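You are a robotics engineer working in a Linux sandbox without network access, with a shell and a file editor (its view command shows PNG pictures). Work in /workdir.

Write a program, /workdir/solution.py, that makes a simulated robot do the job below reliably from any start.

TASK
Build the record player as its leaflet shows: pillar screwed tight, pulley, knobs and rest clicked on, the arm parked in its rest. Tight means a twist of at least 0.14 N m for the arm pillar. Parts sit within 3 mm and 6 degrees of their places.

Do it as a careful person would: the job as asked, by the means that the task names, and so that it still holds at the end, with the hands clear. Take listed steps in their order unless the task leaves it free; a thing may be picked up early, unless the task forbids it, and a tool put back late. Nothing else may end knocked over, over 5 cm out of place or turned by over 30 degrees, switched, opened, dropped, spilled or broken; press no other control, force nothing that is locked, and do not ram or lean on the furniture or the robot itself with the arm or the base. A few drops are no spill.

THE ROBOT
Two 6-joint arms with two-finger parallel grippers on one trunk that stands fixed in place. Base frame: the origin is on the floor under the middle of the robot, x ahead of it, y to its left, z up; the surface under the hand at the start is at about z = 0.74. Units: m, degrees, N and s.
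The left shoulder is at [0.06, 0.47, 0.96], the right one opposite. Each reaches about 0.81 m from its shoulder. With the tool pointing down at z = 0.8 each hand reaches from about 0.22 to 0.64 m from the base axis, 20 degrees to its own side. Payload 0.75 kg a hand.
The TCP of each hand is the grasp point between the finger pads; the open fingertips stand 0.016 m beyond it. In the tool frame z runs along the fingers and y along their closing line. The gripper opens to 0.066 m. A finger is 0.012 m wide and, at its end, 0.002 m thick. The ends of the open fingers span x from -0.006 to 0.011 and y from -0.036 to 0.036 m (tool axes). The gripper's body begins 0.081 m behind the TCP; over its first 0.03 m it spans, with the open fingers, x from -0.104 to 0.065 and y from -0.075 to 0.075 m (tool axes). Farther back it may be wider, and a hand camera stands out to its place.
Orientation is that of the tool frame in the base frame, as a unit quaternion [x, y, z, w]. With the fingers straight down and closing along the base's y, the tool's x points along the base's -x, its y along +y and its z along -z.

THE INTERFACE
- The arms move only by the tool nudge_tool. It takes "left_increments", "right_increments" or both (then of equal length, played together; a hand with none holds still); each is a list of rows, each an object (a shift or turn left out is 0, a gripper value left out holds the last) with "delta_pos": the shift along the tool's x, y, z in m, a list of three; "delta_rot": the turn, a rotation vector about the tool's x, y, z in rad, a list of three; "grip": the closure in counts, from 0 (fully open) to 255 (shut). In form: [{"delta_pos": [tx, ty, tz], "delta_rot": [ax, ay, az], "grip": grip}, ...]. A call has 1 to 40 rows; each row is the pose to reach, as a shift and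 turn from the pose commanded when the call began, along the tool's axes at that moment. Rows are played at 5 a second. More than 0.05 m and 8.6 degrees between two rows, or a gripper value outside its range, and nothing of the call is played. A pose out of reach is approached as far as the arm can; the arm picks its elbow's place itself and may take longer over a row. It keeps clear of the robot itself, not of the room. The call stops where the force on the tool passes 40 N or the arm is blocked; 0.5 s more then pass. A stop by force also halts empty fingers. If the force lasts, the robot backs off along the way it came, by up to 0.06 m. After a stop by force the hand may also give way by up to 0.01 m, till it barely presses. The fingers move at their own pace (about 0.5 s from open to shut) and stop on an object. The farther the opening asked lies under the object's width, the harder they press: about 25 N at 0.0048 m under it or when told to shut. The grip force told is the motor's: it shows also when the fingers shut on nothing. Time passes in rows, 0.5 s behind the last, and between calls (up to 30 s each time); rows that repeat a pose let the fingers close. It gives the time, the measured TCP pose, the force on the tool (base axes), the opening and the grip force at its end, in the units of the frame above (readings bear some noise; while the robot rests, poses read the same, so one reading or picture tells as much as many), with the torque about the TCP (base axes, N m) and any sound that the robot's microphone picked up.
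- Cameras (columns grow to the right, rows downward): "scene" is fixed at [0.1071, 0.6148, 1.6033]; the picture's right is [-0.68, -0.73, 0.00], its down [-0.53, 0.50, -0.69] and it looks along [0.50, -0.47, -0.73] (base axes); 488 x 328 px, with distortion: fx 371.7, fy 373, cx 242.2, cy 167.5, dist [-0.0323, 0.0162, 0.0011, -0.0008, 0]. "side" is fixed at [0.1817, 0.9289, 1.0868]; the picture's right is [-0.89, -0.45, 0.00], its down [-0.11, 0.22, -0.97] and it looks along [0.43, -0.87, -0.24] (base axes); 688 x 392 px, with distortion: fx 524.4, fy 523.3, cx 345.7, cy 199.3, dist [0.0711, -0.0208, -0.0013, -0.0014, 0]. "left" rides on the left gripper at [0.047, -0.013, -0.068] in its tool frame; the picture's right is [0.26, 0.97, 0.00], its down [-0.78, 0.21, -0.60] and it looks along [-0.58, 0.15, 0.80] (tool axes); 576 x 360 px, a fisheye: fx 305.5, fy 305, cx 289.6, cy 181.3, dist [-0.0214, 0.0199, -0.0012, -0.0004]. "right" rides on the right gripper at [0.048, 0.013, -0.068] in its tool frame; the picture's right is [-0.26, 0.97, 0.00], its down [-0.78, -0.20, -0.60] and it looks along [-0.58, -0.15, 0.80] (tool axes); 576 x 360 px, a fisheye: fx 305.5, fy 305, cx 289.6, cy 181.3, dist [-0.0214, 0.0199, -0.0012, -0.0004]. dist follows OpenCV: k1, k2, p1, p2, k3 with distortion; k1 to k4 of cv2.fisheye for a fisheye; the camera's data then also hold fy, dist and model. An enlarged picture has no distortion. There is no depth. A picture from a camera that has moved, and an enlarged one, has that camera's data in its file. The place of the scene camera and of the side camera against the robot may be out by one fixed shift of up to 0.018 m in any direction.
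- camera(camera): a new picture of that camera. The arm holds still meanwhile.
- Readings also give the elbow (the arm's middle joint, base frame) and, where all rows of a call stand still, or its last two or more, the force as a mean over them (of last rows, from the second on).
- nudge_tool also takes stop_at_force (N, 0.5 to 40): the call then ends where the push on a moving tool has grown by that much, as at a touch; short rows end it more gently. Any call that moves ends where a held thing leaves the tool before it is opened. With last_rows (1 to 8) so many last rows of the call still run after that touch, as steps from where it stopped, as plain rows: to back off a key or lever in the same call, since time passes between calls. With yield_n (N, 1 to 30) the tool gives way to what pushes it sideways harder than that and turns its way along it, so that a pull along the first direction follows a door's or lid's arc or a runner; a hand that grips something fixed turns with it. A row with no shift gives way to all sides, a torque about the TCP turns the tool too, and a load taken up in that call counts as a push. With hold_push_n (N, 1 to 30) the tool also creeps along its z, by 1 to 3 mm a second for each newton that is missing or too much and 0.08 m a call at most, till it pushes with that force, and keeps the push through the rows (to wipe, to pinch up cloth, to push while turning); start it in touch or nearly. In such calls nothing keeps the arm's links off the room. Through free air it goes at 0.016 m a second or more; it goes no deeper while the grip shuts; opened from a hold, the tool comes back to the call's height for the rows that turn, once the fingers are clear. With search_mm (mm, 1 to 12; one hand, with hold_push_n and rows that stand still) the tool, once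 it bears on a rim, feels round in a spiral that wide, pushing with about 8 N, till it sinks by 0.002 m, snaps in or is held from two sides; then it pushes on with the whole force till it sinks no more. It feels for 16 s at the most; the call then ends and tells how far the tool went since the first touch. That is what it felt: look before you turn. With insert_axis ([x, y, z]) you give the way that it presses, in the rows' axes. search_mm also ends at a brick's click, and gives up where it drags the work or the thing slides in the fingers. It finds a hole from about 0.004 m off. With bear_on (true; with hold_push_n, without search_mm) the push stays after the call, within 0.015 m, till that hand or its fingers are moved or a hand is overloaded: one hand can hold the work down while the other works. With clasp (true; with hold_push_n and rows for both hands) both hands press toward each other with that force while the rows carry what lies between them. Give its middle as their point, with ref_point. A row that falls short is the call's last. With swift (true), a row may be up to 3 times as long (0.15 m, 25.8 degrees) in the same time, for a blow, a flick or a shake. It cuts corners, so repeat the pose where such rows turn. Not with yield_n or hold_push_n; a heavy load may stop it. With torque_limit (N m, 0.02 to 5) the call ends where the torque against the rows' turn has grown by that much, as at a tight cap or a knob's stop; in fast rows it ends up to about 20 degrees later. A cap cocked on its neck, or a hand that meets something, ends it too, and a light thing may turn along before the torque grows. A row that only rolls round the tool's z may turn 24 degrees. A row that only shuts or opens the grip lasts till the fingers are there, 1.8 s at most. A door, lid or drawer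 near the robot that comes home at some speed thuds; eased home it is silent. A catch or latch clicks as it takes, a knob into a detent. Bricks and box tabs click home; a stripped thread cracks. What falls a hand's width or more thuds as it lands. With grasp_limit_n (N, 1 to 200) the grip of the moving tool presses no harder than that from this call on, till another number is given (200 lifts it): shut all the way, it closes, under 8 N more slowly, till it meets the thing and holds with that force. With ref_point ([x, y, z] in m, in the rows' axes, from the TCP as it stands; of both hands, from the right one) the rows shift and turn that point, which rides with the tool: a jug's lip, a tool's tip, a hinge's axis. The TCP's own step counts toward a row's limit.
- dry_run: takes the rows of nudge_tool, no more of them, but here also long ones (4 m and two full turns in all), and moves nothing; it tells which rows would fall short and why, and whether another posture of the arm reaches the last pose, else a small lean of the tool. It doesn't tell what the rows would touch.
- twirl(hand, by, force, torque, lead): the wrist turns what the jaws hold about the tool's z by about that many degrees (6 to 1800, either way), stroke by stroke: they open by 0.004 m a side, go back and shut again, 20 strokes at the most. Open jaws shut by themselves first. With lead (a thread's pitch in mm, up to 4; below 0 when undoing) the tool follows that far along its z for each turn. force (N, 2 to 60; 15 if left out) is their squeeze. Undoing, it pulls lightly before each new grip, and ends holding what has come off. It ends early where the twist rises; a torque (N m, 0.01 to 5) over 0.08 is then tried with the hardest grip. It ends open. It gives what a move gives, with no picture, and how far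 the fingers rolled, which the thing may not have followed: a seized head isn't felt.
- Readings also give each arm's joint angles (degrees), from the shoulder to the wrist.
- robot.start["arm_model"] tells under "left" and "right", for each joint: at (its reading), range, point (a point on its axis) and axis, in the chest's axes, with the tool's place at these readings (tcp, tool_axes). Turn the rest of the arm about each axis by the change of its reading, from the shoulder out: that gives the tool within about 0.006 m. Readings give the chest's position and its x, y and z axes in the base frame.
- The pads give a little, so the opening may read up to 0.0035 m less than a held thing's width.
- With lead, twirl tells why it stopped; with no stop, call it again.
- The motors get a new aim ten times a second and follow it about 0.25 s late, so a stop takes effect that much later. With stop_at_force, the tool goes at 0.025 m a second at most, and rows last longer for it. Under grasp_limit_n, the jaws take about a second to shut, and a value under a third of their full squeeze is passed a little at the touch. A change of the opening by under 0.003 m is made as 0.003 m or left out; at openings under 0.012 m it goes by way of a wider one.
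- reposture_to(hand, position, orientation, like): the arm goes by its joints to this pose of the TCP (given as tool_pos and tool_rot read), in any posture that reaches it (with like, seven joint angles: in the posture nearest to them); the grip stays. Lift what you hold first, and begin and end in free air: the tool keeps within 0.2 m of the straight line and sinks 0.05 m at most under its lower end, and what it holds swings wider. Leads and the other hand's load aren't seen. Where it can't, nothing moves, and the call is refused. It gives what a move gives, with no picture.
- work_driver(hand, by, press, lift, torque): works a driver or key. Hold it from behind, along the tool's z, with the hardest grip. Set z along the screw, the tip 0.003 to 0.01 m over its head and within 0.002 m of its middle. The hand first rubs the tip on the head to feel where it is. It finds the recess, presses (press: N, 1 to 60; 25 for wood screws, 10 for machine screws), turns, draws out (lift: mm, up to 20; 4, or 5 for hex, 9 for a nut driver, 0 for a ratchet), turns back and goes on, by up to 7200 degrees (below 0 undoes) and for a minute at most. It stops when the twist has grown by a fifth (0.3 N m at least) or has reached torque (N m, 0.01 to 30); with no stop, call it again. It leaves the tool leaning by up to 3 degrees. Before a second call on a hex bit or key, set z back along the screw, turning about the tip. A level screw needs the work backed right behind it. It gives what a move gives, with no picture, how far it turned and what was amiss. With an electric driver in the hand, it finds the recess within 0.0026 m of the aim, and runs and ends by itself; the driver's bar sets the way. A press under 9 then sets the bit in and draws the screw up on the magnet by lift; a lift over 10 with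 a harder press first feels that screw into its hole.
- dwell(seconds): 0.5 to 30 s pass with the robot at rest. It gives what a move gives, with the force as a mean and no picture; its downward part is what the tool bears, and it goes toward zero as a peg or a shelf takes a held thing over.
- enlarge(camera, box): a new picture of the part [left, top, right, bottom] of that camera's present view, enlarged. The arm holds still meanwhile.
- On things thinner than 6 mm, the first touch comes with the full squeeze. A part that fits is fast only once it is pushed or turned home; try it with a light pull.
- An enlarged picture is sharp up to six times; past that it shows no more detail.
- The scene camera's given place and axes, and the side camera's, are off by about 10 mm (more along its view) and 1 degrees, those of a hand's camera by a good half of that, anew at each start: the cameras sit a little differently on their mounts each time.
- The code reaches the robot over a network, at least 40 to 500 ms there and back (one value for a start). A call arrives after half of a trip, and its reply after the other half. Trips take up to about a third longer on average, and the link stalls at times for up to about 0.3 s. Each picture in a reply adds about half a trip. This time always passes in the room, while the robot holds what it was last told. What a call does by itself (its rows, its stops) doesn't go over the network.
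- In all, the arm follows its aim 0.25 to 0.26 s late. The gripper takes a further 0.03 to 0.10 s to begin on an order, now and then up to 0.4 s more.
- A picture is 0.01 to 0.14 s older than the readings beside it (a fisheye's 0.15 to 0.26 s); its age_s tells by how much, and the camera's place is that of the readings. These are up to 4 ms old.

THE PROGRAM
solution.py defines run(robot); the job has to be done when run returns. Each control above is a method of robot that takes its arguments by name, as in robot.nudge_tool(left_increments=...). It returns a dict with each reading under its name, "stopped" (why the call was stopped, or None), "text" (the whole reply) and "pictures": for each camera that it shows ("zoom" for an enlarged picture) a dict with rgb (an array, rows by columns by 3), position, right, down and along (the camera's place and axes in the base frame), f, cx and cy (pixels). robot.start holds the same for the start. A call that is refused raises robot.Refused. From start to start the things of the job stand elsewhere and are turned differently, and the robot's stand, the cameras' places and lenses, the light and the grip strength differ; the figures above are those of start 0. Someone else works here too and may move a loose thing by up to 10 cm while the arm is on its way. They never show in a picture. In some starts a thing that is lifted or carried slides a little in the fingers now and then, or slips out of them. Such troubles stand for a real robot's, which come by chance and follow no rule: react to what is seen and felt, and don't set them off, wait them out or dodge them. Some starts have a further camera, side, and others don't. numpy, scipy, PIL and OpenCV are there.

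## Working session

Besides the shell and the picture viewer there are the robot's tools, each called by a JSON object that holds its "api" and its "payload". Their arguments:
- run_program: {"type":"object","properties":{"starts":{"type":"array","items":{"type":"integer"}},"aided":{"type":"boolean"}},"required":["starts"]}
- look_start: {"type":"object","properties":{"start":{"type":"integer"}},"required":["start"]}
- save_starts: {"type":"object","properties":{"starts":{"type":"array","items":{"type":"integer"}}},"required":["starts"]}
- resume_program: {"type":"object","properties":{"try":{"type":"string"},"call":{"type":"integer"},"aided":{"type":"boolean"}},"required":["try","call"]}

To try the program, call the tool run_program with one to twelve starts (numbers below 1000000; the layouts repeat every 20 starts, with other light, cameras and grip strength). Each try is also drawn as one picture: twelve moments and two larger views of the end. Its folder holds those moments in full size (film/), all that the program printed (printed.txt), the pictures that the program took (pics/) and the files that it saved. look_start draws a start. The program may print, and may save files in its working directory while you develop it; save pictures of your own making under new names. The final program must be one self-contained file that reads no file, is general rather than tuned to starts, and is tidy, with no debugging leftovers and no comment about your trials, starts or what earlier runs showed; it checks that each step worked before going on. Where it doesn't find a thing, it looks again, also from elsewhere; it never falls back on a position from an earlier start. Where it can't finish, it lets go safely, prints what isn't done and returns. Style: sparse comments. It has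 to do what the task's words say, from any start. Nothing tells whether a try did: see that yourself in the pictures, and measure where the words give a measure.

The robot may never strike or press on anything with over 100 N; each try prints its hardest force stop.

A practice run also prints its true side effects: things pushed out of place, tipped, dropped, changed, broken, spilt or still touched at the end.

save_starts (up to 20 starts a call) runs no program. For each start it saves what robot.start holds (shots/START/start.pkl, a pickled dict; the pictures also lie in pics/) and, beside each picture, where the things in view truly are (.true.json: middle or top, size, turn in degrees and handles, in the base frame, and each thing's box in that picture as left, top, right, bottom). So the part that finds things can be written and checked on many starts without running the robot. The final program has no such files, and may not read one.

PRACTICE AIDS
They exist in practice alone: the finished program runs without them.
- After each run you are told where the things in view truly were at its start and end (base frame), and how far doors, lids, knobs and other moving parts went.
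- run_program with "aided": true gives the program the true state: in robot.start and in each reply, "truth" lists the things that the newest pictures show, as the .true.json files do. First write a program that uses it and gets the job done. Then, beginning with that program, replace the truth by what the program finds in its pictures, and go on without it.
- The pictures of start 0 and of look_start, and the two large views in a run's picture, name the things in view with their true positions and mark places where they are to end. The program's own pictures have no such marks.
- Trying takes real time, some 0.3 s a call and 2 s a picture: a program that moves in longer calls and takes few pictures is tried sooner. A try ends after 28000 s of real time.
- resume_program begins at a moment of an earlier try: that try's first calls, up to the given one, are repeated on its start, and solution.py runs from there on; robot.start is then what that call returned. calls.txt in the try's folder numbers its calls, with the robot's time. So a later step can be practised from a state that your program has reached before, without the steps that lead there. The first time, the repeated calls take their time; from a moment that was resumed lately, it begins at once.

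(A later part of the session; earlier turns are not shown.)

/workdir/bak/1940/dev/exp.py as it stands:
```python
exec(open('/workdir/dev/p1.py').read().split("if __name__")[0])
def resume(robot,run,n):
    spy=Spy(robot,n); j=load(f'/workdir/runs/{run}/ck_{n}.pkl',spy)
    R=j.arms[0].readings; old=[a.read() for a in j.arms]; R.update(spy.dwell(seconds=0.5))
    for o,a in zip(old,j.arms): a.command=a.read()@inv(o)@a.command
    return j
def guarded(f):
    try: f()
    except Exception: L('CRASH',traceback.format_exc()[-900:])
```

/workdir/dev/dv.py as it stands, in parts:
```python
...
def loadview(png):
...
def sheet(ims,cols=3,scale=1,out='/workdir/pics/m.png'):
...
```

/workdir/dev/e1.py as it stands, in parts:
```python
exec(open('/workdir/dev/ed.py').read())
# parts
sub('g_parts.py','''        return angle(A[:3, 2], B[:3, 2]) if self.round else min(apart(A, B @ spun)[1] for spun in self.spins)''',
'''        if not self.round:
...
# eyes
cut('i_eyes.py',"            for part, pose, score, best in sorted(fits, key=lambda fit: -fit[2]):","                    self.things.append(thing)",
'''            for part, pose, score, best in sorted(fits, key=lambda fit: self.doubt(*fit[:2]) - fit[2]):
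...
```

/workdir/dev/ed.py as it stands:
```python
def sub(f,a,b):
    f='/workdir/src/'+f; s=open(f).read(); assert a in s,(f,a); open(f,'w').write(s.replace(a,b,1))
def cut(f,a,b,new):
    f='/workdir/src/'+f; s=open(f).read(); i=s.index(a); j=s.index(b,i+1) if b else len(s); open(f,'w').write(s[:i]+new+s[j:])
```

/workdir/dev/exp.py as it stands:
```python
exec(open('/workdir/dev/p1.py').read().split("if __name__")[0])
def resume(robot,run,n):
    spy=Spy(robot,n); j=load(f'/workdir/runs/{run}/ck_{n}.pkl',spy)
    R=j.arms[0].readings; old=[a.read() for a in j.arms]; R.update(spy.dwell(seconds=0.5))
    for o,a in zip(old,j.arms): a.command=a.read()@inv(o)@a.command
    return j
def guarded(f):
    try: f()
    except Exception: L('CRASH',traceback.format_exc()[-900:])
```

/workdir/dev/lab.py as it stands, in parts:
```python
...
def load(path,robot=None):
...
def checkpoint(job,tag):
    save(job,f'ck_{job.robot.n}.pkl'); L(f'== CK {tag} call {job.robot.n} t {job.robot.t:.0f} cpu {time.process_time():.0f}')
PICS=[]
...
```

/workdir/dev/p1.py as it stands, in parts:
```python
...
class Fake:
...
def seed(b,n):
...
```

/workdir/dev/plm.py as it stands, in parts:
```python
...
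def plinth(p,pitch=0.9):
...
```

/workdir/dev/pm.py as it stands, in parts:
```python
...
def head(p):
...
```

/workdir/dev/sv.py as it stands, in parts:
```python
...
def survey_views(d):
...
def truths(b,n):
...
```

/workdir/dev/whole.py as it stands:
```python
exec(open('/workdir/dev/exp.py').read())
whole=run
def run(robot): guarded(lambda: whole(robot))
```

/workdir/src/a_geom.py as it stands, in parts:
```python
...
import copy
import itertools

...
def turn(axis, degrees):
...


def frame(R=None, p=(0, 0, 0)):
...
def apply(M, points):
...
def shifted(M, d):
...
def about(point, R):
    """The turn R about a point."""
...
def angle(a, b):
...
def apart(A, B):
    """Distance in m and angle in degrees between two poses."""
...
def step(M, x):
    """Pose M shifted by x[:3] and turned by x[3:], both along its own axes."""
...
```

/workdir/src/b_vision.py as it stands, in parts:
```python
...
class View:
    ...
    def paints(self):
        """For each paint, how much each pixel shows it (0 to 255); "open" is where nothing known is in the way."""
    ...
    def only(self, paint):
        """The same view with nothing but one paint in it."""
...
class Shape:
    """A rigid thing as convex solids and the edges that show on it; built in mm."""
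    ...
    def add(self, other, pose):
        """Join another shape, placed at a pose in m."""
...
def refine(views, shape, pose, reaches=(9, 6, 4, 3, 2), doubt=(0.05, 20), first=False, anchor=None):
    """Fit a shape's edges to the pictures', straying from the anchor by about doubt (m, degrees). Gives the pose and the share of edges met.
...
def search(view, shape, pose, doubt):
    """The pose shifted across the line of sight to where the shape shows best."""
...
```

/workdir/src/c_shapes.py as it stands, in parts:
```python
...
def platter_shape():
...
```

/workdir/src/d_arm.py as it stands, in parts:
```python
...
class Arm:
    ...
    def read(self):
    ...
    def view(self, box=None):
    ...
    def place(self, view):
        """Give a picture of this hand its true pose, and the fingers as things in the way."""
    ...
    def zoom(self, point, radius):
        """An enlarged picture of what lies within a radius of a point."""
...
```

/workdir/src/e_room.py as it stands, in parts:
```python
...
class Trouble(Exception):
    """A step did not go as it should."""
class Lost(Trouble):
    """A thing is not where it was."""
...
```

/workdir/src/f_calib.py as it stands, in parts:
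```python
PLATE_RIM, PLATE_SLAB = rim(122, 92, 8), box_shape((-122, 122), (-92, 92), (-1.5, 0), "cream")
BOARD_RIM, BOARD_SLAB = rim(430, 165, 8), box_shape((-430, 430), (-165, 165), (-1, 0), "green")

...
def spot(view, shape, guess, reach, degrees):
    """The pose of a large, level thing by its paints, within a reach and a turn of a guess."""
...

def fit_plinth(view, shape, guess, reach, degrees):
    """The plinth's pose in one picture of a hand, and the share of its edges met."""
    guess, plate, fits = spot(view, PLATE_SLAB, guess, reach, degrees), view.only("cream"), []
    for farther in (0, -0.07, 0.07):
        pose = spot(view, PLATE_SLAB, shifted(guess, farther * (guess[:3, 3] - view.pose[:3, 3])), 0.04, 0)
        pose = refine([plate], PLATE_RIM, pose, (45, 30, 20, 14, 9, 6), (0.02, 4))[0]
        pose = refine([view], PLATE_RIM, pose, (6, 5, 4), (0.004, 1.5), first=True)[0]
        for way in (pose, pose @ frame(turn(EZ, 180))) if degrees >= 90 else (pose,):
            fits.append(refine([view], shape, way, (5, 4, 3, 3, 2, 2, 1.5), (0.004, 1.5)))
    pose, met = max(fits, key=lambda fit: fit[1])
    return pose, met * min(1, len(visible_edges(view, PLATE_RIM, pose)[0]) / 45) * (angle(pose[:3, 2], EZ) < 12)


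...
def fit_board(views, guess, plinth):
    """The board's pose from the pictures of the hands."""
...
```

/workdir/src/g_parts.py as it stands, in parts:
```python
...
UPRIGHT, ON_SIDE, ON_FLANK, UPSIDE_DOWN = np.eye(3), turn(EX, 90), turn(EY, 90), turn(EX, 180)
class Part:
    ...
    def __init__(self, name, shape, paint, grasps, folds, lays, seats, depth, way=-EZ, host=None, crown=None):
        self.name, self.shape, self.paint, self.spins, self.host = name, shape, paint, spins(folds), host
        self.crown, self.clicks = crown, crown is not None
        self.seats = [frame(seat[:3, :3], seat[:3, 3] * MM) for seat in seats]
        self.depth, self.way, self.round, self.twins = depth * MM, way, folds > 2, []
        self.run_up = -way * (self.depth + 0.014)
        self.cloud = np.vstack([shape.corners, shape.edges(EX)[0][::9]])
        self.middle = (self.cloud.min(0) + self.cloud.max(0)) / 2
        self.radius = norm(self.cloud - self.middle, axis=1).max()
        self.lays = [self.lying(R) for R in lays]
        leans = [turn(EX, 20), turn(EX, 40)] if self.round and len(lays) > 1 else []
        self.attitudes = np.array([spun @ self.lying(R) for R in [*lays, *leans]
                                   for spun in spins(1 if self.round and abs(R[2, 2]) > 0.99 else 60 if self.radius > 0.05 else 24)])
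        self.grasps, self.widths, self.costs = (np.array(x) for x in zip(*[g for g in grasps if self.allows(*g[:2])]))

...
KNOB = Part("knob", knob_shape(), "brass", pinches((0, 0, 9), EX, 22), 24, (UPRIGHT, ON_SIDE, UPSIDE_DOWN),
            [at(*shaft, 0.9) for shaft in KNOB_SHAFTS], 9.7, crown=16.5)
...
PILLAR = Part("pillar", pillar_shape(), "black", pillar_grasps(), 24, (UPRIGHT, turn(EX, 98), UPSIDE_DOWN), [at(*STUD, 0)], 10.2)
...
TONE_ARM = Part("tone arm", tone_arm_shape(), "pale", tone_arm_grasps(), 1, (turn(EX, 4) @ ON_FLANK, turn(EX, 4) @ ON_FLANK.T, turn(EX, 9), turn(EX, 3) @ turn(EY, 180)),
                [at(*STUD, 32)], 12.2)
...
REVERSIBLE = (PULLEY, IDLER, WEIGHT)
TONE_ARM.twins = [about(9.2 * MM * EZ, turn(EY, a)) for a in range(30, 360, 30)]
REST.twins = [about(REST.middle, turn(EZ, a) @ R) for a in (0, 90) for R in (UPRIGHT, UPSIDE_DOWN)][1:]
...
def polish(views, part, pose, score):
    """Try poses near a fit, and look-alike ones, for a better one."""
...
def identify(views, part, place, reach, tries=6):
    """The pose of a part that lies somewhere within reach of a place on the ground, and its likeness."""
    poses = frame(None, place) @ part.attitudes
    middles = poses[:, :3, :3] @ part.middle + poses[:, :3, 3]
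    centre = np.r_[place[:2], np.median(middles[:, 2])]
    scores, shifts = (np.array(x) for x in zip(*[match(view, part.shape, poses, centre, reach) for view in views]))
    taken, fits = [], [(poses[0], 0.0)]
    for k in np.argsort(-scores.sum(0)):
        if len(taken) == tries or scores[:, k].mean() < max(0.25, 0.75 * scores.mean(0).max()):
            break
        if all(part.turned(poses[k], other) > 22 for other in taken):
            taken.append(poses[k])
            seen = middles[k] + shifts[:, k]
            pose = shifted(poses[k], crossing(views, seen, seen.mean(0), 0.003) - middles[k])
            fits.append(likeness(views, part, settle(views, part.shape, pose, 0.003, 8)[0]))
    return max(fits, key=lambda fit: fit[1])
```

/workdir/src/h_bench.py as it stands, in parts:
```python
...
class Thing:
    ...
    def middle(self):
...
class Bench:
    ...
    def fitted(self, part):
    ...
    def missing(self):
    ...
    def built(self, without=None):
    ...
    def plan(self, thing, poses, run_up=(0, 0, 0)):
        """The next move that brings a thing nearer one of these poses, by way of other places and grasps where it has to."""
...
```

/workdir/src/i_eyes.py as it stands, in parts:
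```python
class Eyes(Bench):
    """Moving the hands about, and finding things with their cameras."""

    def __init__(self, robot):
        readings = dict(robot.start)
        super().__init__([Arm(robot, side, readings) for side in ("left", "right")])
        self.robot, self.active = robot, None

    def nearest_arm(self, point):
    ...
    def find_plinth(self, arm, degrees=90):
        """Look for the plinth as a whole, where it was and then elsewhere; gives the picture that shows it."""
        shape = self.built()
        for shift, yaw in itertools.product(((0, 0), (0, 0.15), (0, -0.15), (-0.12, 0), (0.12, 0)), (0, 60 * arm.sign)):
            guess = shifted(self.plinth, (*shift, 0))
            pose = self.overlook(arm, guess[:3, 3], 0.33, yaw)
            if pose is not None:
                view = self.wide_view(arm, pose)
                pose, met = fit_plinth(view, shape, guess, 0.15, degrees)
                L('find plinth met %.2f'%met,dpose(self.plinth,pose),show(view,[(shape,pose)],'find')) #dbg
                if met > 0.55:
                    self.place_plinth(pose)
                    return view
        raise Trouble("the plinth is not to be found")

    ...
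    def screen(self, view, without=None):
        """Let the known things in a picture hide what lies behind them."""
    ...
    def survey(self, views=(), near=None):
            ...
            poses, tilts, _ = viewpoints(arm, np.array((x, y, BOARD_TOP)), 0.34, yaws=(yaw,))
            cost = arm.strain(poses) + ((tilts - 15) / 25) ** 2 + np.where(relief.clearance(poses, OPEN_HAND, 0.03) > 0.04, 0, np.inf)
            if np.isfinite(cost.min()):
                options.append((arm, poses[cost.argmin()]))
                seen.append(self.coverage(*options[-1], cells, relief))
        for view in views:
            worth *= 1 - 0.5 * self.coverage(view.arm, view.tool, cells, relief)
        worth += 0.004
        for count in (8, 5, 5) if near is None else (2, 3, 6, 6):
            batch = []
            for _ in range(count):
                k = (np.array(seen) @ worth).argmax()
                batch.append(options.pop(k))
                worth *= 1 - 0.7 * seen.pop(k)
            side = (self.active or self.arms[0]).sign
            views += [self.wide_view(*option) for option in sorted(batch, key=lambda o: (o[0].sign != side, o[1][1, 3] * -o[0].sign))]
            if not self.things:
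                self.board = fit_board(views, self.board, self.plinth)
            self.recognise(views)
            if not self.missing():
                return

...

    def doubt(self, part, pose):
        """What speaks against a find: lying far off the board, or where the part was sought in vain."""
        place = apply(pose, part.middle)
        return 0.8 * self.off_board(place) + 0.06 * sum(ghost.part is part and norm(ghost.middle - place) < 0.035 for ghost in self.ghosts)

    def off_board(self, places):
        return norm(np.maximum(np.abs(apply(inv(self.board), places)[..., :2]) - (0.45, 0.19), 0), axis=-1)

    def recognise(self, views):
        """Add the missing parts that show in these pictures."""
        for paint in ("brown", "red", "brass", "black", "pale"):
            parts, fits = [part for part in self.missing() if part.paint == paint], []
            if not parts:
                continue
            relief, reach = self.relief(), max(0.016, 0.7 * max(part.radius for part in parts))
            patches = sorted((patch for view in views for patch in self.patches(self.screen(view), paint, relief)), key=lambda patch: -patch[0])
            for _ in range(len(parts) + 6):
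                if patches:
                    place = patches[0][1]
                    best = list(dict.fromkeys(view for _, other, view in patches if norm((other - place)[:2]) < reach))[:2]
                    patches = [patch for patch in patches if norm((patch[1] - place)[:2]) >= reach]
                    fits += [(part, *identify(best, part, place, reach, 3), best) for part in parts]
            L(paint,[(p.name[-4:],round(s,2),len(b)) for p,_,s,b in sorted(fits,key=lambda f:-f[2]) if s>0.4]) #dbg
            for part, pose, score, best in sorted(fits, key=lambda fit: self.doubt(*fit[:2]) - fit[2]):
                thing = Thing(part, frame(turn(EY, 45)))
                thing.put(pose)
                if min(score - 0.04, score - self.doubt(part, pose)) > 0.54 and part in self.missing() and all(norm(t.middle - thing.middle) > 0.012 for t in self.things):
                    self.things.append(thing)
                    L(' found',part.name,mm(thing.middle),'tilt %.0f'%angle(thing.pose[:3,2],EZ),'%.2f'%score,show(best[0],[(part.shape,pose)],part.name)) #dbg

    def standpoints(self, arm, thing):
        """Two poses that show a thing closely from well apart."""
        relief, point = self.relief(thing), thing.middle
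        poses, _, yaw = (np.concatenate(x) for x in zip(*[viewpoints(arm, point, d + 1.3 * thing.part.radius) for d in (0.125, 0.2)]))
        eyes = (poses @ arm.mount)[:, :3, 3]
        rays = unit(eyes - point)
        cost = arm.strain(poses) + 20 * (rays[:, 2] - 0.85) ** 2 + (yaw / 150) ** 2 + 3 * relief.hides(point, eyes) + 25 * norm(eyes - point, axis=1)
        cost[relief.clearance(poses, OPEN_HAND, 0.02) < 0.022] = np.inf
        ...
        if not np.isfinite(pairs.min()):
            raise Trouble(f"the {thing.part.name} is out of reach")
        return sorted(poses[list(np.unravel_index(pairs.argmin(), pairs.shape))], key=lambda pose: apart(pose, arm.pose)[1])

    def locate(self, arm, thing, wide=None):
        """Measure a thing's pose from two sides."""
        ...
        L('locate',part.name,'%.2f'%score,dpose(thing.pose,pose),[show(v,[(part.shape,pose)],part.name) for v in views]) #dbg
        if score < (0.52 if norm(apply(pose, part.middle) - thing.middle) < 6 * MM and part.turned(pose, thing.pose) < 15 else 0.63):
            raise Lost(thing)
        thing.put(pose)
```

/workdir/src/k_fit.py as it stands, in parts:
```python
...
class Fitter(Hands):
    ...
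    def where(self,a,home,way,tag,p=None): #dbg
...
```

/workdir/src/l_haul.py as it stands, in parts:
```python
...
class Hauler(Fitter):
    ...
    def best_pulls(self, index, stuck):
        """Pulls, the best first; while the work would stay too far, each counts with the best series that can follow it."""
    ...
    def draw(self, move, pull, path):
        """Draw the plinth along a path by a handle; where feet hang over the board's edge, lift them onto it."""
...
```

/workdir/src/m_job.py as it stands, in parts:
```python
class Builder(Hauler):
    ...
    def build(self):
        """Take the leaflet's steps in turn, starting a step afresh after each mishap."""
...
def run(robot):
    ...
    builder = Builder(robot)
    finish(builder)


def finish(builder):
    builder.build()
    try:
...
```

```bash
cd /workdir; cat >> dev/sv.py <<'E'
def zooms(d):
    T=open(d+'/texts.txt').read().split('--- ')[1:]
    C=[(int(t.split()[0]),re.search(r"'camera': '(\w+)'",t)[1]) for t in T if t.split()[1]=='enlarge']
    return [(c,s,f) for (c,s),f in zip(C,sorted(glob.glob(d+'/pics/*zoom.png'),key=lambda f:int(f.split('/')[-1].split('_')[0])))]
def zview(b,side,f,width=0.066):
    v=loadview(f); a=b.arms[side=='right']; s=np.array(a.seats); told=frame(Rotation.from_matrix(s[:,:3,:3]).mean().as_matrix(),s[:,:3,3].mean(0))
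    v.arm,v.read,v.width=a,v.told@inv(told),width; return a.place(v)
E
for d in runs/02[0-4]_*; do echo -n "${d#runs/}: "; grep -h "^find plinth" $d/log.txt | awk '{printf "%s ",$4}' | sed 's/0\././g'; echo; done | cut -c1-150; sed -n '/    def paints/,/    def only/p;/    def hues/,/^$/p' src/b_vision.py; cat > dev/q10.py <<'E'
exec(open('/workdir/dev/sv.py').read())
d='runs/024_start91'; b=load(d+'/ck_361.pkl',Fake()); Z=[z for z in zooms(d) if 350<z[0]<=361]; ims=[]
for c,s,f in Z[:3]:
    v=zview(b,s,f); P=v.paints(); ims+=[draw(v,[(b.built(),b.plinth)]),np.dstack([P['wood'],P['green'],P['cream']])]
sheet(ims,6,0.42)
E
python dev/q10.py
```

```text
020_start40: .67 .69 
020_start47: .76 .78 
020_start59: .80 .78 
021_start60: .72 .69 .72 .74 .76 .75 .75 .73 .76 .75 .76 .76 .79 .26 .20 .18 .13 .20 .46 .59 .17 .22 .38 .17 .20 .57 .50 .26 .36 .72 .34 .24 .17 .14 .
021_start63: .65 .68 .67 .67 .67 .67 .67 .67 .68 .62 .68 .62 .70 .70 .61 .54 .54 .67 .50 .51 .54 .49 .50 .56 .49 .52 .53 .50 .51 .56 .55 .50 .50 .57 .
021_start66: .75 .79 .74 .74 .73 .73 .76 .75 .73 .75 .75 
021_start72: .39 .85 .26 .80 .85 .85 .85 .86 .85 .86 .85 .86 .85 .85 .86 .85 .86 .85 .86 .85 .86 .86 .86 .85 .86 .85 .86 .85 .86 .85 .86 .85 .86 .85 .
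021_start78: .73 .73 .72 .73 .71 .73 .75 .77 .76 .78 .25 .72 .77 .62 .63 .63 .30 .24 .29 .41 .61 .72 .70 .71 .69 .62 .62 .64 .62 .63 .69 
021_start79: .76 .82 .83 .82 .82 .82 .77 .77 .77 .82 
022_start60: .71 .69 .76 .77 .76 .76 .77 .33 .70 .27 .63 .27 .62 .33 .63 .22 .62 .68 .27 .62 .26 .62 
022_start63: .67 .68 .66 .73 .70 .73 .69 .69 .69 .69 .61 .55 .58 .56 .56 .56 .54 .56 .56 .56 
022_start65: .84 .81 .85 .84 .80 .80 .75 .77 .76 .76 .74 .74 .75 
022_start70: .70 .84 .77 .23 .21 .29 .43 .82 .79 .25 .73 .29 .73 .22 .21 .26 .42 .66 .25 .73 .72 .23 .73 .25 .72 
023_start70: 
024_start81: .74 .74 .77 .75 .75 .28 .30 .32 .30 .71 .27 .33 .27 .37 .69 .23 .32 .22 .27 .70 .26 .32 .27 .29 .69 .27 .28 .25 .29 .70 .25 .33 .25 .28 .
024_start82: .78 .78 
024_start84: .77 .82 .79 .79 .77 .74 .75 .75 .76 .75 .76 .74 
024_start86: .83 .82 .83 .83 .82 .83 .83 .83 .82 .82 
024_start87: .68 .79 .68 .69 .80 .80 .79 .80 .80 .79 .80 .79 
024_start88: .44 .00 .78 .83 .77 .81 .77 
024_start89: .86 .78 .79 .80 .79 .80 .79 .79 .80 .79 
024_start91: .69 .68 .67 .66 .69 .21 .12 .35 .17 .45 .66 .10 .14 .38 .64 .11 .15 .37 .64 
024_start92: .63 .74 .72 .71 .73 .64 .73 .72 .72 .70 .73 .74 .73 .72 .76 
024_start93: .67 .76 
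024_start98: .72 .80 .73 .29 .69 .79 .70 .70 .26 .69 .69 .70 .26 .68 .80 
024_start99: .72 .79 .70 .70 .71 .56 
    def hues(self):
        """For each pixel: the logs of red over green, of blue over green, and of green."""
        r, g, b = cv2.split(np.log(cv2.GaussianBlur(self.rgb.astype(np.float32), (0, 0), 1) + 4))
        return np.dstack([r - g, b - g, g])

    def paints(self):
        """For each paint, how much each pixel shows it (0 to 255); "open" is where nothing known is in the way."""
        if self._paints is None:
            hues = self.hues() - self.green.astype(np.float32)
            odds = {name: np.exp(-((hues[..., 0] - a) ** 2 + (hues[..., 1] - b) ** 2) / (2 * s * s)) / s for name, (a, b, s) in HUES.items()}
            total = sum(odds.values()) + 1e-3
            maps = {name: odd / total for name, odd in odds.items()}
            dark, glare = np.clip(-(hues[..., 2] + 0.15) / 0.4, 0, 1), np.clip((self.rgb[..., 0] - np.float32(205)) / 25, 0, 1)
            maps.update(cream=maps["cream"] + maps["grey"] * glare, black=maps["grey"] * dark, pale=maps["grey"] * (1 - dark), open=np.ones_like(dark))
            self._paints = {name: np.uint8(255 * m) for name, m in maps.items()}
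            self.block(self.blockers)
        return self._paints

    def block(self, blockers):
        """Note things (solid, pose, margin) that hide what lies behind them."""
        if blockers is not self.blockers:
            self.blockers = self.blockers + blockers
        if self._paints is not None:
            free = self._paints["open"].copy()
            for solid, pose, _ in blockers:
                corners = apply(inv(self.pose) @ pose, solid.corners)
                if solid.paint not in ("brown", "cream") and corners[:, 2].min() > -0.02:
                    outline = cv2.convexHull(self.pixel(np.vstack([corners, (corners + corners[::-1]) / 2])).clip(-9999, 9999).astype(np.int32))
                    cv2.fillConvexPoly(free, outline, 0)
                    cv2.polylines(free, [outline], True, 0, 3 if solid.paint else 13)
            self._paints = {name: m & free for name, m in self._paints.items()}

    def only(self, paint):
```

View /workdir/pics/m.png

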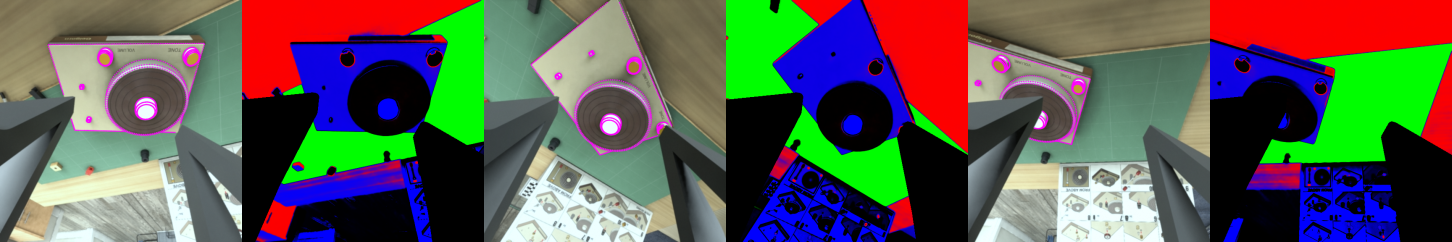

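```bash
cd /workdir; cat > /tmp/e5.py <<'E'
exec(open('/workdir/dev/ed.py').read())
cut('f_calib.py','def fit_plinth','    pose, met = max(fits','''def fit_plinth(view, shape, guess, reach, degrees, face=PLATE_SLAB):
    """The plinth's pose in one picture of a hand, and the share of its edges met; face is what shows of it from afar."""
    guess, plate, fits = spot(view, face, guess, reach, degrees), view.only("cream"), []
    for farther in (0, -0.07, 0.07):
        pose = spot(view, face, shifted(guess, farther * (guess[:3, 3] - view.pose[:3, 3])), 0.04, 0)
        if face is PLATE_SLAB:
            pose = refine([plate], PLATE_RIM, pose, (45, 30, 20, 14, 9, 6), (0.02, 4))[0]
            pose = refine([view], PLATE_RIM, pose, (6, 5, 4), (0.004, 1.5), first=True)[0]
        else:
            pose = refine([view], shape, pose, (20, 14, 9, 7, 6), (0.01, 2))[0]
        for way in (pose, pose @ frame(turn(EZ, 180))) if degrees >= 90 else (pose,):
            fits.append(refine([view], shape, way, (5, 4, 3, 3, 2, 2, 1.5), (0.004, 1.5)))
''')
sub('f_calib.py','BOARD_RIM, BOARD_SLAB','PLATE_AND_PLATTER = Shape().add(PLATE_SLAB, np.eye(4)).add(platter_shape(), at(*np.multiply(BEARING, MM), 3 * MM))\nBOARD_RIM, BOARD_SLAB')
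sub('i_eyes.py','        shape = self.built()\n        for shift, yaw','        shape, face = self.built(), PLATE_AND_PLATTER if self.fitted(PLATTER) else PLATE_SLAB\n        for shift, yaw')
sub('i_eyes.py','fit_plinth(view, shape, guess, 0.15, degrees)','fit_plinth(view, shape, guess, 0.15, degrees, face)')
E
python /tmp/e5.py; grep -n "    def add" -A8 src/b_vision.py; cat > dev/q10.py <<'E'
exec(open('/workdir/dev/sv.py').read())
rng=np.random.default_rng(0)
for d in sys.argv[1:]:
    d='runs/'+d; C=sorted(int(f.split('ck_')[1][:-4]) for f in glob.glob(d+'/ck_*.pkl')); Z=zooms(d); out=[]; prev=None
    for c0,c1 in zip(C,C[1:]):
        zs=[z for z in Z if c0<z[0]<=c1]
        if not zs or len(out)>=8: continue
        b=load(f'{d}/ck_{c1}.pkl',Fake())
        if not b.fitted(PLATTER) or any(a.load for a in b.arms): continue
        for c,s,f in zs[-5:]:
            v=zview(b,s,f); X=apply(inv(v.pose),b.plinth[:3,3])
            if v.focal[0]>450 or not 0.28<X[2]<0.4 or norm(X[:2])>0.17 or len(out)>=8: continue
            g=step(b.plinth,np.r_[rng.normal(size=2)*0.02,0,0,0,rng.normal()*0.12]); o=''
            for face in (PLATE_SLAB,PLATE_AND_PLATTER):
                p,m=fit_plinth(v,b.built(),g,0.15,25,face); o+=' %.2f/%.0f'%(m,mm(apart(p,b.plinth)[0]))
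            out.append(o)
    print(d,'|'.join(out),flush=True)
E
python dev/q10.py 024_start91 024_start81 024_start98 022_start70 022_start60 021_start78 022_start63
```

```text
177:    def add(self, other, pose):
178-        """Join another shape, placed at a pose in m."""
179-        R = pose[:3, :3]
180-        self.points = np.vstack([self.points, apply(pose, other.points)])
181-        self.tangents = np.vstack([self.tangents, other.tangents @ R.T])
182-        self.facing = np.vstack([self.facing, other.facing @ R.T])
183-        self.solids += [Solid(apply(pose, s.corners), s.paint) for s in other.solids]
184-        self.limbs += [(pose @ at, r, z) for at, r, z in other.limbs]
185-        return self
runs/024_start91  0.15/151 0.66/2| 0.05/139 0.68/3| 0.68/0 0.68/1| 0.63/1 0.63/1| 0.11/158 0.64/2| 0.23/88 0.67/1| 0.64/0 0.64/0
runs/024_start81  0.18/153 0.76/4| 0.71/0 0.71/0| 0.18/149 0.76/4| 0.69/0 0.69/0| 0.17/153 0.76/4| 0.70/0 0.69/0| 0.17/151 0.76/4| 0.70/0 0.70/0
runs/024_start98  0.32/146 0.70/1| 0.69/0 0.69/0| 0.70/0 0.71/0| 0.70/0 0.70/0| 0.07/154 0.77/0| 0.70/0 0.69/0| 0.69/0 0.69/0| 0.07/157 0.76/0
runs/022_start70  0.26/146 0.84/1| 0.21/156 0.83/2| 0.22/159 0.86/2| 0.82/0 0.82/0| 0.24/130 0.79/0| 0.29/144 0.71/0| 0.73/0 0.73/0| 0.10/156 0.73/2
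runs/022_start60  0.76/0 0.76/0| 0.76/0 0.76/0| 0.73/0 0.73/0| 0.16/97 0.59/1| 0.59/1 0.59/1| 0.56/1 0.57/2| 0.16/95 0.59/1| 0.16/105 0.59/2
runs/021_start78  0.77/10 0.77/10| 0.76/0 0.76/0| 0.62/0 0.62/0| 0.61/2 0.61/2| 0.24/150 0.62/2| 0.33/56 0.74/2| 0.61/0 0.61/0| 0.72/19 0.72/19
runs/022_start63  0.69/0 0.69/0| 0.69/0 0.69/0| 0.69/0 0.69/0| 0.55/1 0.56/2| 0.57/0 0.58/0| 0.56/0 0.57/1| 0.52/1 0.52/1| 0.43/22 0.70/2
```

```bash
cd /workdir; cat > /tmp/e6.py <<'E'
exec(open('/workdir/dev/ed.py').read())
sub('i_eyes.py','''        for shift, yaw in itertools.product(((0, 0), (0, 0.15), (0, -0.15), (-0.12, 0), (0.12, 0)), (0, 60 * arm.sign)):''',
'''        for tries, (shift, yaw) in enumerate(itertools.product(((0, 0), (0, 0.15), (0, -0.15), (-0.12, 0), (0.12, 0)), (0, 60 * arm.sign))):''')
sub('i_eyes.py','if met > 0.55:\n                    self.place_plinth','if met > max(0.47, 0.55 - 0.02 * tries):\n                    self.place_plinth')
sub('i_eyes.py','for count in (8, 5, 5) if near is None else (2, 3, 6, 6):','for count in (8, 5, 5, 6, 6) if near is None else (2, 3, 6, 6):')
sub('i_eyes.py','''            self.recognise(views)
            if not self.missing():''','''            known = len(self.ghosts)
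            while not all([self.confirm(thing) for thing in self.recognise(views, self.ghosts[known:])]):
                pass
            if not self.missing():''')
cut('i_eyes.py','    def doubt(self','    def off_board','''    def doubt(self, part, pose):
        """What speaks against a find: lying off the board, or where the part was sought in vain."""
        place = apply(pose, part.middle)
        return np.interp(self.off_board(place), (0, 0.02, 0.12, 0.3), (0, 0.06, 0.14, 0.4)) + 0.06 * haunting(self.ghosts, part, place)

''')
sub('i_eyes.py','class Eyes(Bench):','''def haunting(ghosts, part, place):
    return sum(ghost.part is part and norm(ghost.middle - place) < 0.035 for ghost in ghosts)


class Eyes(Bench):''')
cut('i_eyes.py','    def recognise(self','        for paint in','''    def recognise(self, views, refuted=()):
        """Add the missing parts that show in these pictures; gives those that need a closer look."""
        doubtful = []
''')
cut('i_eyes.py','                if min(score - 0.04','                    L(\' found\'','''                merit = min(score - 0.04, score - self.doubt(part, pose)) - haunting(refuted, part, thing.middle)
                if merit > 0.5 and part in self.missing() and all(norm(t.middle - thing.middle) > 0.012 for t in self.things):
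                    self.things.append(thing)
                    doubtful += [thing] * int(merit < 0.72 or len(best) < 2 or paint in ("black", "pale"))
''')
sub('i_eyes.py','''
    def standpoints(self''','''        return doubtful

    def confirm(self, thing):
        """Look closely at a find, and drop it if it is none."""
        find = copy.copy(thing)
        try:
            self.locate(self.nearest_arm(thing.middle), thing, expected=False)
        except Lost:
            self.things.remove(thing)
            self.ghosts.append(find)
        return thing in self.things

    def standpoints(self''')
sub('i_eyes.py','raise Trouble(f"the {thing.part.name} is out of reach")','raise Lost(thing)')
sub('i_eyes.py','def locate(self, arm, thing, wide=None):','def locate(self, arm, thing, wide=None, expected=True):')
sub('i_eyes.py','if score < (0.52 if norm(','if score < (0.52 if expected and norm(')
sub('g_parts.py','''TONE_ARM.twins =''','''PILLAR.twins, KNOB.twins = ([about(part.middle, UPSIDE_DOWN)] for part in (PILLAR, KNOB))
TONE_ARM.twins =''')
sub('g_parts.py','''    taken, fits = [], [(poses[0], 0.0)]
    for k in np.argsort(-scores.sum(0)):
        if len(taken) == tries or scores[:, k].mean() < max(0.25, 0.75 * scores.mean(0).max()):
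            break''','''    taken, fits, scores = [], [(poses[0], 0.0)], scores.mean(0) * part.odds
    for k in np.argsort(-scores):
        if len(taken) == tries or scores[k] < max(0.25, 0.75 * scores.max()):
            break''')
sub('g_parts.py','''        self.grasps, self.widths''','''        self.odds = np.where(np.arange(len(self.attitudes)) < len(self.attitudes) - 24 * len(leans), 1, 0.9)
        self.grasps, self.widths''')
E
python /tmp/e6.py; sed -i 's/^        find = copy.copy(thing)\n//' src/i_eyes.py; python - <<'E'
exec(open('/workdir/dev/ed.py').read())
sub('i_eyes.py','        find = copy.copy(thing)\n',''); sub('i_eyes.py','self.ghosts.append(find)','self.ghosts.append(thing)')
E
cat > dev/q11.py <<'E'
exec(open('/workdir/dev/sv.py').read())
import resource
def L(*a): pass
def show(*a): pass
print('import',resource.getrusage(0).ru_maxrss//1024)
for d,c in (('024_start91',361),):
    d='runs/'+d; b=load(f'{d}/ck_{c}.pkl',Fake()); t=[t for t in b.things if t.part is PILLAR][0]
    V=[b.screen(zview(b,s,f),t) for k,s,f in zooms(d) if c<k<=c+4]
    p,s=identify(V,PILLAR,np.r_[t.middle[:2],0.75],0.02); print(s,angle(p[:3,2],EZ)); p,s=polish(V,PILLAR,p,s); print(s,angle(p[:3,2],EZ))
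for d in sys.argv[1:]:
    d='runs/'+d; b,views=survey_views(d); T=truths(b,int(d.split('start')[1])); b.things=[]; b.ghosts=[]; t0=time.process_time()
    D=b.recognise(views)
    print(d,len(views),'%.0fs'%(time.process_time()-t0),resource.getrusage(0).ru_maxrss//1024,[(t.part.name,'%.0f'%mm(min(norm((c-t.middle)[:2]) for p,c in T if p is t.part)),'%.0f'%angle(t.pose[:3,2],EZ)) for t in D],[t.part.name for t in b.things if t not in D and min(norm((c-t.middle)[:2]) for p,c in T if p is t.part)>0.015],[p.name for p in b.missing()],flush=True)
E
python dev/q11.py 024_start98 024_start91 022_start60 021_start78
```

```text
import 97
0.7675621 0.45180876276664805
0.7675621 0.45180876276664805
runs/024_start98 20 31s 307 [('pillar', '23', '92'), ('arm rest', '9', '90'), ('tone arm', '542', '171')] [] []
runs/024_start91 20 26s 321 [('knob', '0', '4'), ('knob', '0', '3'), ('arm rest', '2', '89'), ('pillar', '8', '41'), ('tone arm', '1', '89')] [] []
runs/022_start60 20 31s 321 [('pillar', '5', '2'), ('arm rest', '4', '93'), ('tone arm', '5', '2')] [] []
runs/021_start78 20 32s 322 [('pillar', '2', '1'), ('arm rest', '576', '91'), ('tone arm', '1', '9')] [] []
```

```bash
cd /workdir; sed -n '1,75p' src/b_vision.py | grep -n "_tones" -B3 -A6 | head -70; grep -n "_tones" src/*.py | cut -c1-140
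```

```text
16-        self.told = frame(u @ v, picture["position"])
17-        self.pose = self.told if pose is None else pose
18-        self.blockers, self.green = [], None
19:        self._tones, self._paints = {}, None
20-
21-    def pixel(self, X):
22-        xy = X[..., :2]
23-        k = self.dist
24-        if self.model == "fisheye":
25-            r = norm(xy, axis=-1, keepdims=True) + 1e-12
--
44-        return (uv[..., 0] > margin) & (uv[..., 0] < w - 1 - margin) & (uv[..., 1] > margin) & (uv[..., 1] < h - 1 - margin)
45-
46-    def tones(self, blur):
47:        if blur not in self._tones:
48-            r, g, b = cv2.split(np.log(cv2.GaussianBlur(self.rgb.astype(np.float32), (0, 0), 0.6) + 20))
49:            self._tones[blur] = cv2.GaussianBlur(np.dstack([0.5 * (r + g + b), 1.3 * (r - g), 1.3 * (b - g)]), (0, 0), np.sqrt(blur ** 2 - 0.36))
50:        return self._tones[blur]
51-
52-    def grain(self, blur):
53-        """The direction of the edges near each pixel, as a vector at twice their angle."""
54:        if ("grain", blur) not in self._tones:
55-            gy, gx = np.gradient(self.tones(1.0), axis=(0, 1))
56-            xx, yy, xy = (gx * gx).sum(2), (gy * gy).sum(2), (gx * gy).sum(2)
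57-            field = np.dstack([xx - yy, 2 * xy]) / (xx + yy + 0.04 ** 2)[..., None]
58:            self._tones["grain", blur] = cv2.GaussianBlur(field, (0, 0), blur) * np.hypot(1, blur / 1.6)
59:        return self._tones["grain", blur]
60-
61-    def hues(self):
62-        """For each pixel: the logs of red over green, of blue over green, and of green."""
63-        r, g, b = cv2.split(np.log(cv2.GaussianBlur(self.rgb.astype(np.float32), (0, 0), 1) + 4))
64-        return np.dstack([r - g, b - g, g])
65-
src/b_vision.py:19:        self._tones, self._paints = {}, None
src/b_vision.py:47:        if blur not in self._tones:
src/b_vision.py:49:            self._tones[blur] = cv2.GaussianBlur(np.dstack([0.5 * (r + g + b), 1.3 * (r - g), 1.3 * (b - g)]), (0, 0), np
src/b_vision.py:50:        return self._tones[blur]
src/b_vision.py:54:        if ("grain", blur) not in self._tones:
src/b_vision.py:58:            self._tones["grain", blur] = cv2.GaussianBlur(field, (0, 0), blur) * np.hypot(1, blur / 1.6)
src/b_vision.py:59:        return self._tones["grain", blur]
src/b_vision.py:96:        view.rgb, view._tones = np.dstack([20 + self.paints()[paint] // 6] * 3), {}
```

```bash
cd /workdir; cat > /tmp/e7.py <<'E'
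exec(open('/workdir/dev/ed.py').read())
cut('b_vision.py','    def tones(self','    def hues','''    @functools.lru_cache(14)
    def tones(self, blur):
        r, g, b = cv2.split(np.log(cv2.GaussianBlur(self.rgb.astype(np.float32), (0, 0), 0.6) + 20))
        return cv2.GaussianBlur(np.dstack([0.5 * (r + g + b), 1.3 * (r - g), 1.3 * (b - g)]), (0, 0), np.sqrt(blur ** 2 - 0.36))

    @functools.lru_cache(3)
    def grain(self, blur):
        """The direction of the edges near each pixel, as a vector at twice their angle."""
        gy, gx = np.gradient(self.tones(1.0), axis=(0, 1))
        xx, yy, xy = (gx * gx).sum(2), (gy * gy).sum(2), (gx * gy).sum(2)
        field = np.dstack([xx - yy, 2 * xy]) / (xx + yy + 0.04 ** 2)[..., None]
        return cv2.GaussianBlur(field, (0, 0), blur) * np.hypot(1, blur / 1.6)

''')
sub('b_vision.py','''        self.blockers, self.green = [], None
        self._tones, self._paints = {}, None''','''        self.blockers, self.green, self._paints = [], None, None''')
sub('b_vision.py','view.rgb, view._tones = np.dstack([20 + self.paints()[paint] // 6] * 3), {}','view.rgb = np.dstack([20 + self.paints()[paint] // 6] * 3)')
sub('a_geom.py','import itertools','import functools\nimport itertools')
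E
python /tmp/e7.py; sed -i "s/call {job.robot.n} t {job.robot.t:.0f} cpu {time.process_time():.0f}'/call {job.robot.n} t {job.robot.t:.0f} cpu {time.process_time():.0f} mem {__import__(\"resource\").getrusage(0).ru_maxrss\/\/1024}'/" dev/lab.py; python dev/q11.py 024_start98; cat > build.py <<'E'
"""python build.py [dev] : write solution.py"""
import glob,re,sys,shutil
if 'dev' in sys.argv: shutil.copy('dev/whole.py','solution.py'); sys.exit()
parts=[]
for f in sorted(glob.glob('src/[a-m]_*.py')):
    s=''.join(l for l in open(f) if not l.rstrip().endswith('#dbg'))
    parts.append(s.strip('\n'))
s='\n\n\n'.join(parts)+'\n'
s=s.replace('    finish(builder)\n\n\ndef finish(builder):\n','')
s=re.sub(r'\n\n\n+(    (def |@))',r'\n\n\1',s); s=re.sub(r'\n{4,}','\n\n\n',s)
s=open('src/header.txt').read()+s
compile(s,'solution.py','exec'); open('solution.py','w').write(s); print(len(s.splitlines()),'lines')
E
cat > src/header.txt <<'E'
"""Build the record player: pulley, idler wheel, knobs, platter, pillar, rest, tone arm, weight and head.

Both arms are calibrated on the plinth. Each part is found by its shape and paint, measured from close by,
regrasped where need be, and felt into its place; the plinth is drawn nearer where a place is out of reach.
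"""
E
python build.py; python -m pyflakes solution.py 2>&1 | head
```

```text
import 97
0.7675621 0.45180876276664805
0.7675621 0.45180876276664805
runs/024_start98 20 30s 297 [('pillar', '23', '92'), ('arm rest', '9', '90'), ('tone arm', '542', '171')] [] []
2145 lines
python3.13: No module named pyflakes
```

```bash
cd /workdir; cat > dev/q12.py <<'E'
exec(open('/workdir/dev/sv.py').read())
import resource,tracemalloc
def L(*a): pass
def show(*a): pass
def M(tag): print(tag,resource.getrusage(0).ru_maxrss//1024,[x//2**20 for x in tracemalloc.get_traced_memory()]); tracemalloc.reset_peak()
tracemalloc.start()
b,views=survey_views('runs/024_start98'); M('views'); print(views[0].rgb.shape,views[0].rgb.dtype)
fit_board(views,b.board,b.plinth); M('board')
[v.paints() for v in views]; M('paints')
b.ghosts=[]; T=b.things; b.things=[t for t in T if t.part is not PLATTER]; b.recognise(views); M('platter')
b.things=[t for t in T if t.part is not TONE_ARM]; b.recognise(views); M('tone')
t=[t for t in b.things if t.part is REST][0]; b.plan(t,(b.plinth@REST.seats[0])[None]); M('plan rest')
seed(b,1); t=[t for t in b.things if t.part is TONE_ARM][0]; b.plan(t,(b.plinth@TONE_ARM.seats[0])[None]); M('plan tone')
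t=[t for t in b.things if t.part is PULLEY][0]; b.plan(t,(b.plinth@PULLEY.seats[0])[None]); M('plan pulley')
b.best_pulls(0,[]); M('pulls')
E
python dev/q12.py
```

```text
views 123 [22, 23]
(576, 576, 3) uint8
board 297 [139, 170]
paints 297 [139, 139]
platter 311 [139, 156]
tone 311 [139, 162]Traceback (most recent call last):
  File "/workdir/dev/q12.py", line 12, in <module>
    t=[t for t in b.things if t.part is REST][0]; b.plan(t,(b.plinth@REST.seats[0])[None]); M('plan rest')
                                                  ~~~~~~^^^^^^^^^^^^^^^^^^^^^^^^^^^^^^^^^^
  File "/workdir/src/h_bench.py", line 152, in plan
    raise Stuck(thing)
Stuck: there is no way to take the arm rest
```

```bash
cd /workdir && ls && wc -l src/* solution.py && cat build.py && cat sm.sh lg.sh && ls runs | tail -20 && df -h /workdir | tail -1 && free -m
```

```text
bak
build.py
dev
lg.sh
mont.py
pics
runs
shots
sm.sh
solution.py
src
start0
tab.py
    88 src/a_geom.py
   360 src/b_vision.py
   175 src/c_shapes.py
   250 src/d_arm.py
   120 src/e_room.py
    81 src/f_calib.py
   126 src/g_parts.py
   156 src/h_bench.py
     5 src/header.txt
   230 src/i_eyes.py
   108 src/j_hands.py
   211 src/k_fit.py
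   162 src/l_haul.py
    91 src/m_job.py
  2145 solution.py
  4308 total
"""python build.py [dev] : write solution.py"""
import glob,re,sys,shutil
if 'dev' in sys.argv: shutil.copy('dev/whole.py','solution.py'); sys.exit()
parts=[]
for f in sorted(glob.glob('src/[a-m]_*.py')):
    s=''.join(l for l in open(f) if not l.rstrip().endswith('#dbg'))
    parts.append(s.strip('\n'))
s='\n\n\n'.join(parts)+'\n'
s=s.replace('    finish(builder)\n\n\ndef finish(builder):\n','')
s=re.sub(r'\n\n\n+(    (def |@))',r'\n\n\1',s); s=re.sub(r'\n{4,}','\n\n\n',s)
s=open('src/header.txt').read()+s
compile(s,'solution.py','exec'); open('solution.py','w').write(s); print(len(s.splitlines()),'lines')
#!/bin/bash
# sm.sh run starts... : troubles and ends
r=$1; shift
for s in "$@"; do echo "=== $s"; grep -E "^== CK STEP|TROUBLE|^END|CRASH|Error" runs/${r}_start$s/log.txt | sed -E 's/ +/ /g; s/== CK STEP ([0-9]) .* call ([0-9]+) t ([0-9]+).*/[\1@\2]/; s/!! TROUBLE [0-9None]+ (.*) call ([0-9]+) .*line ([0-9]+), in (.*)/!\1 @\2 (\4);/' | cut -c1-130 | tr '\n' ' '; echo; done
#!/bin/bash
# lg.sh run start [tail]
grep -vE "^     feed|^(left|right) [0-9] met|^  File|^    +[~^a-z]|Traceback|^  push|^ion" runs/$1_start$2/log.txt | sed -E 's/ +/ /g; s/\[ /[/g; s/ \]/]/g; s/stopped in row ([0-9]+) \([a-z]+ hand\): (.{22})[^;]*;[a-z ]* one/STOP r\1 \2/' | cut -c1-170 | tail -n ${3:-12}
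022_start63
022_start65
022_start70
023_start70
024_start81
024_start82
024_start84
024_start86
024_start87
024_start88
024_start89
024_start91
024_start92
024_start93
024_start98
024_start99
025_start92
026_start92
027_start92
028_start92
/dev/vda        252G  6.5G   75G   8% /
               total        used        free      shared  buff/cache   available
Mem:            3984         309        3725          13         146        3674
Swap:              0           0           0
```

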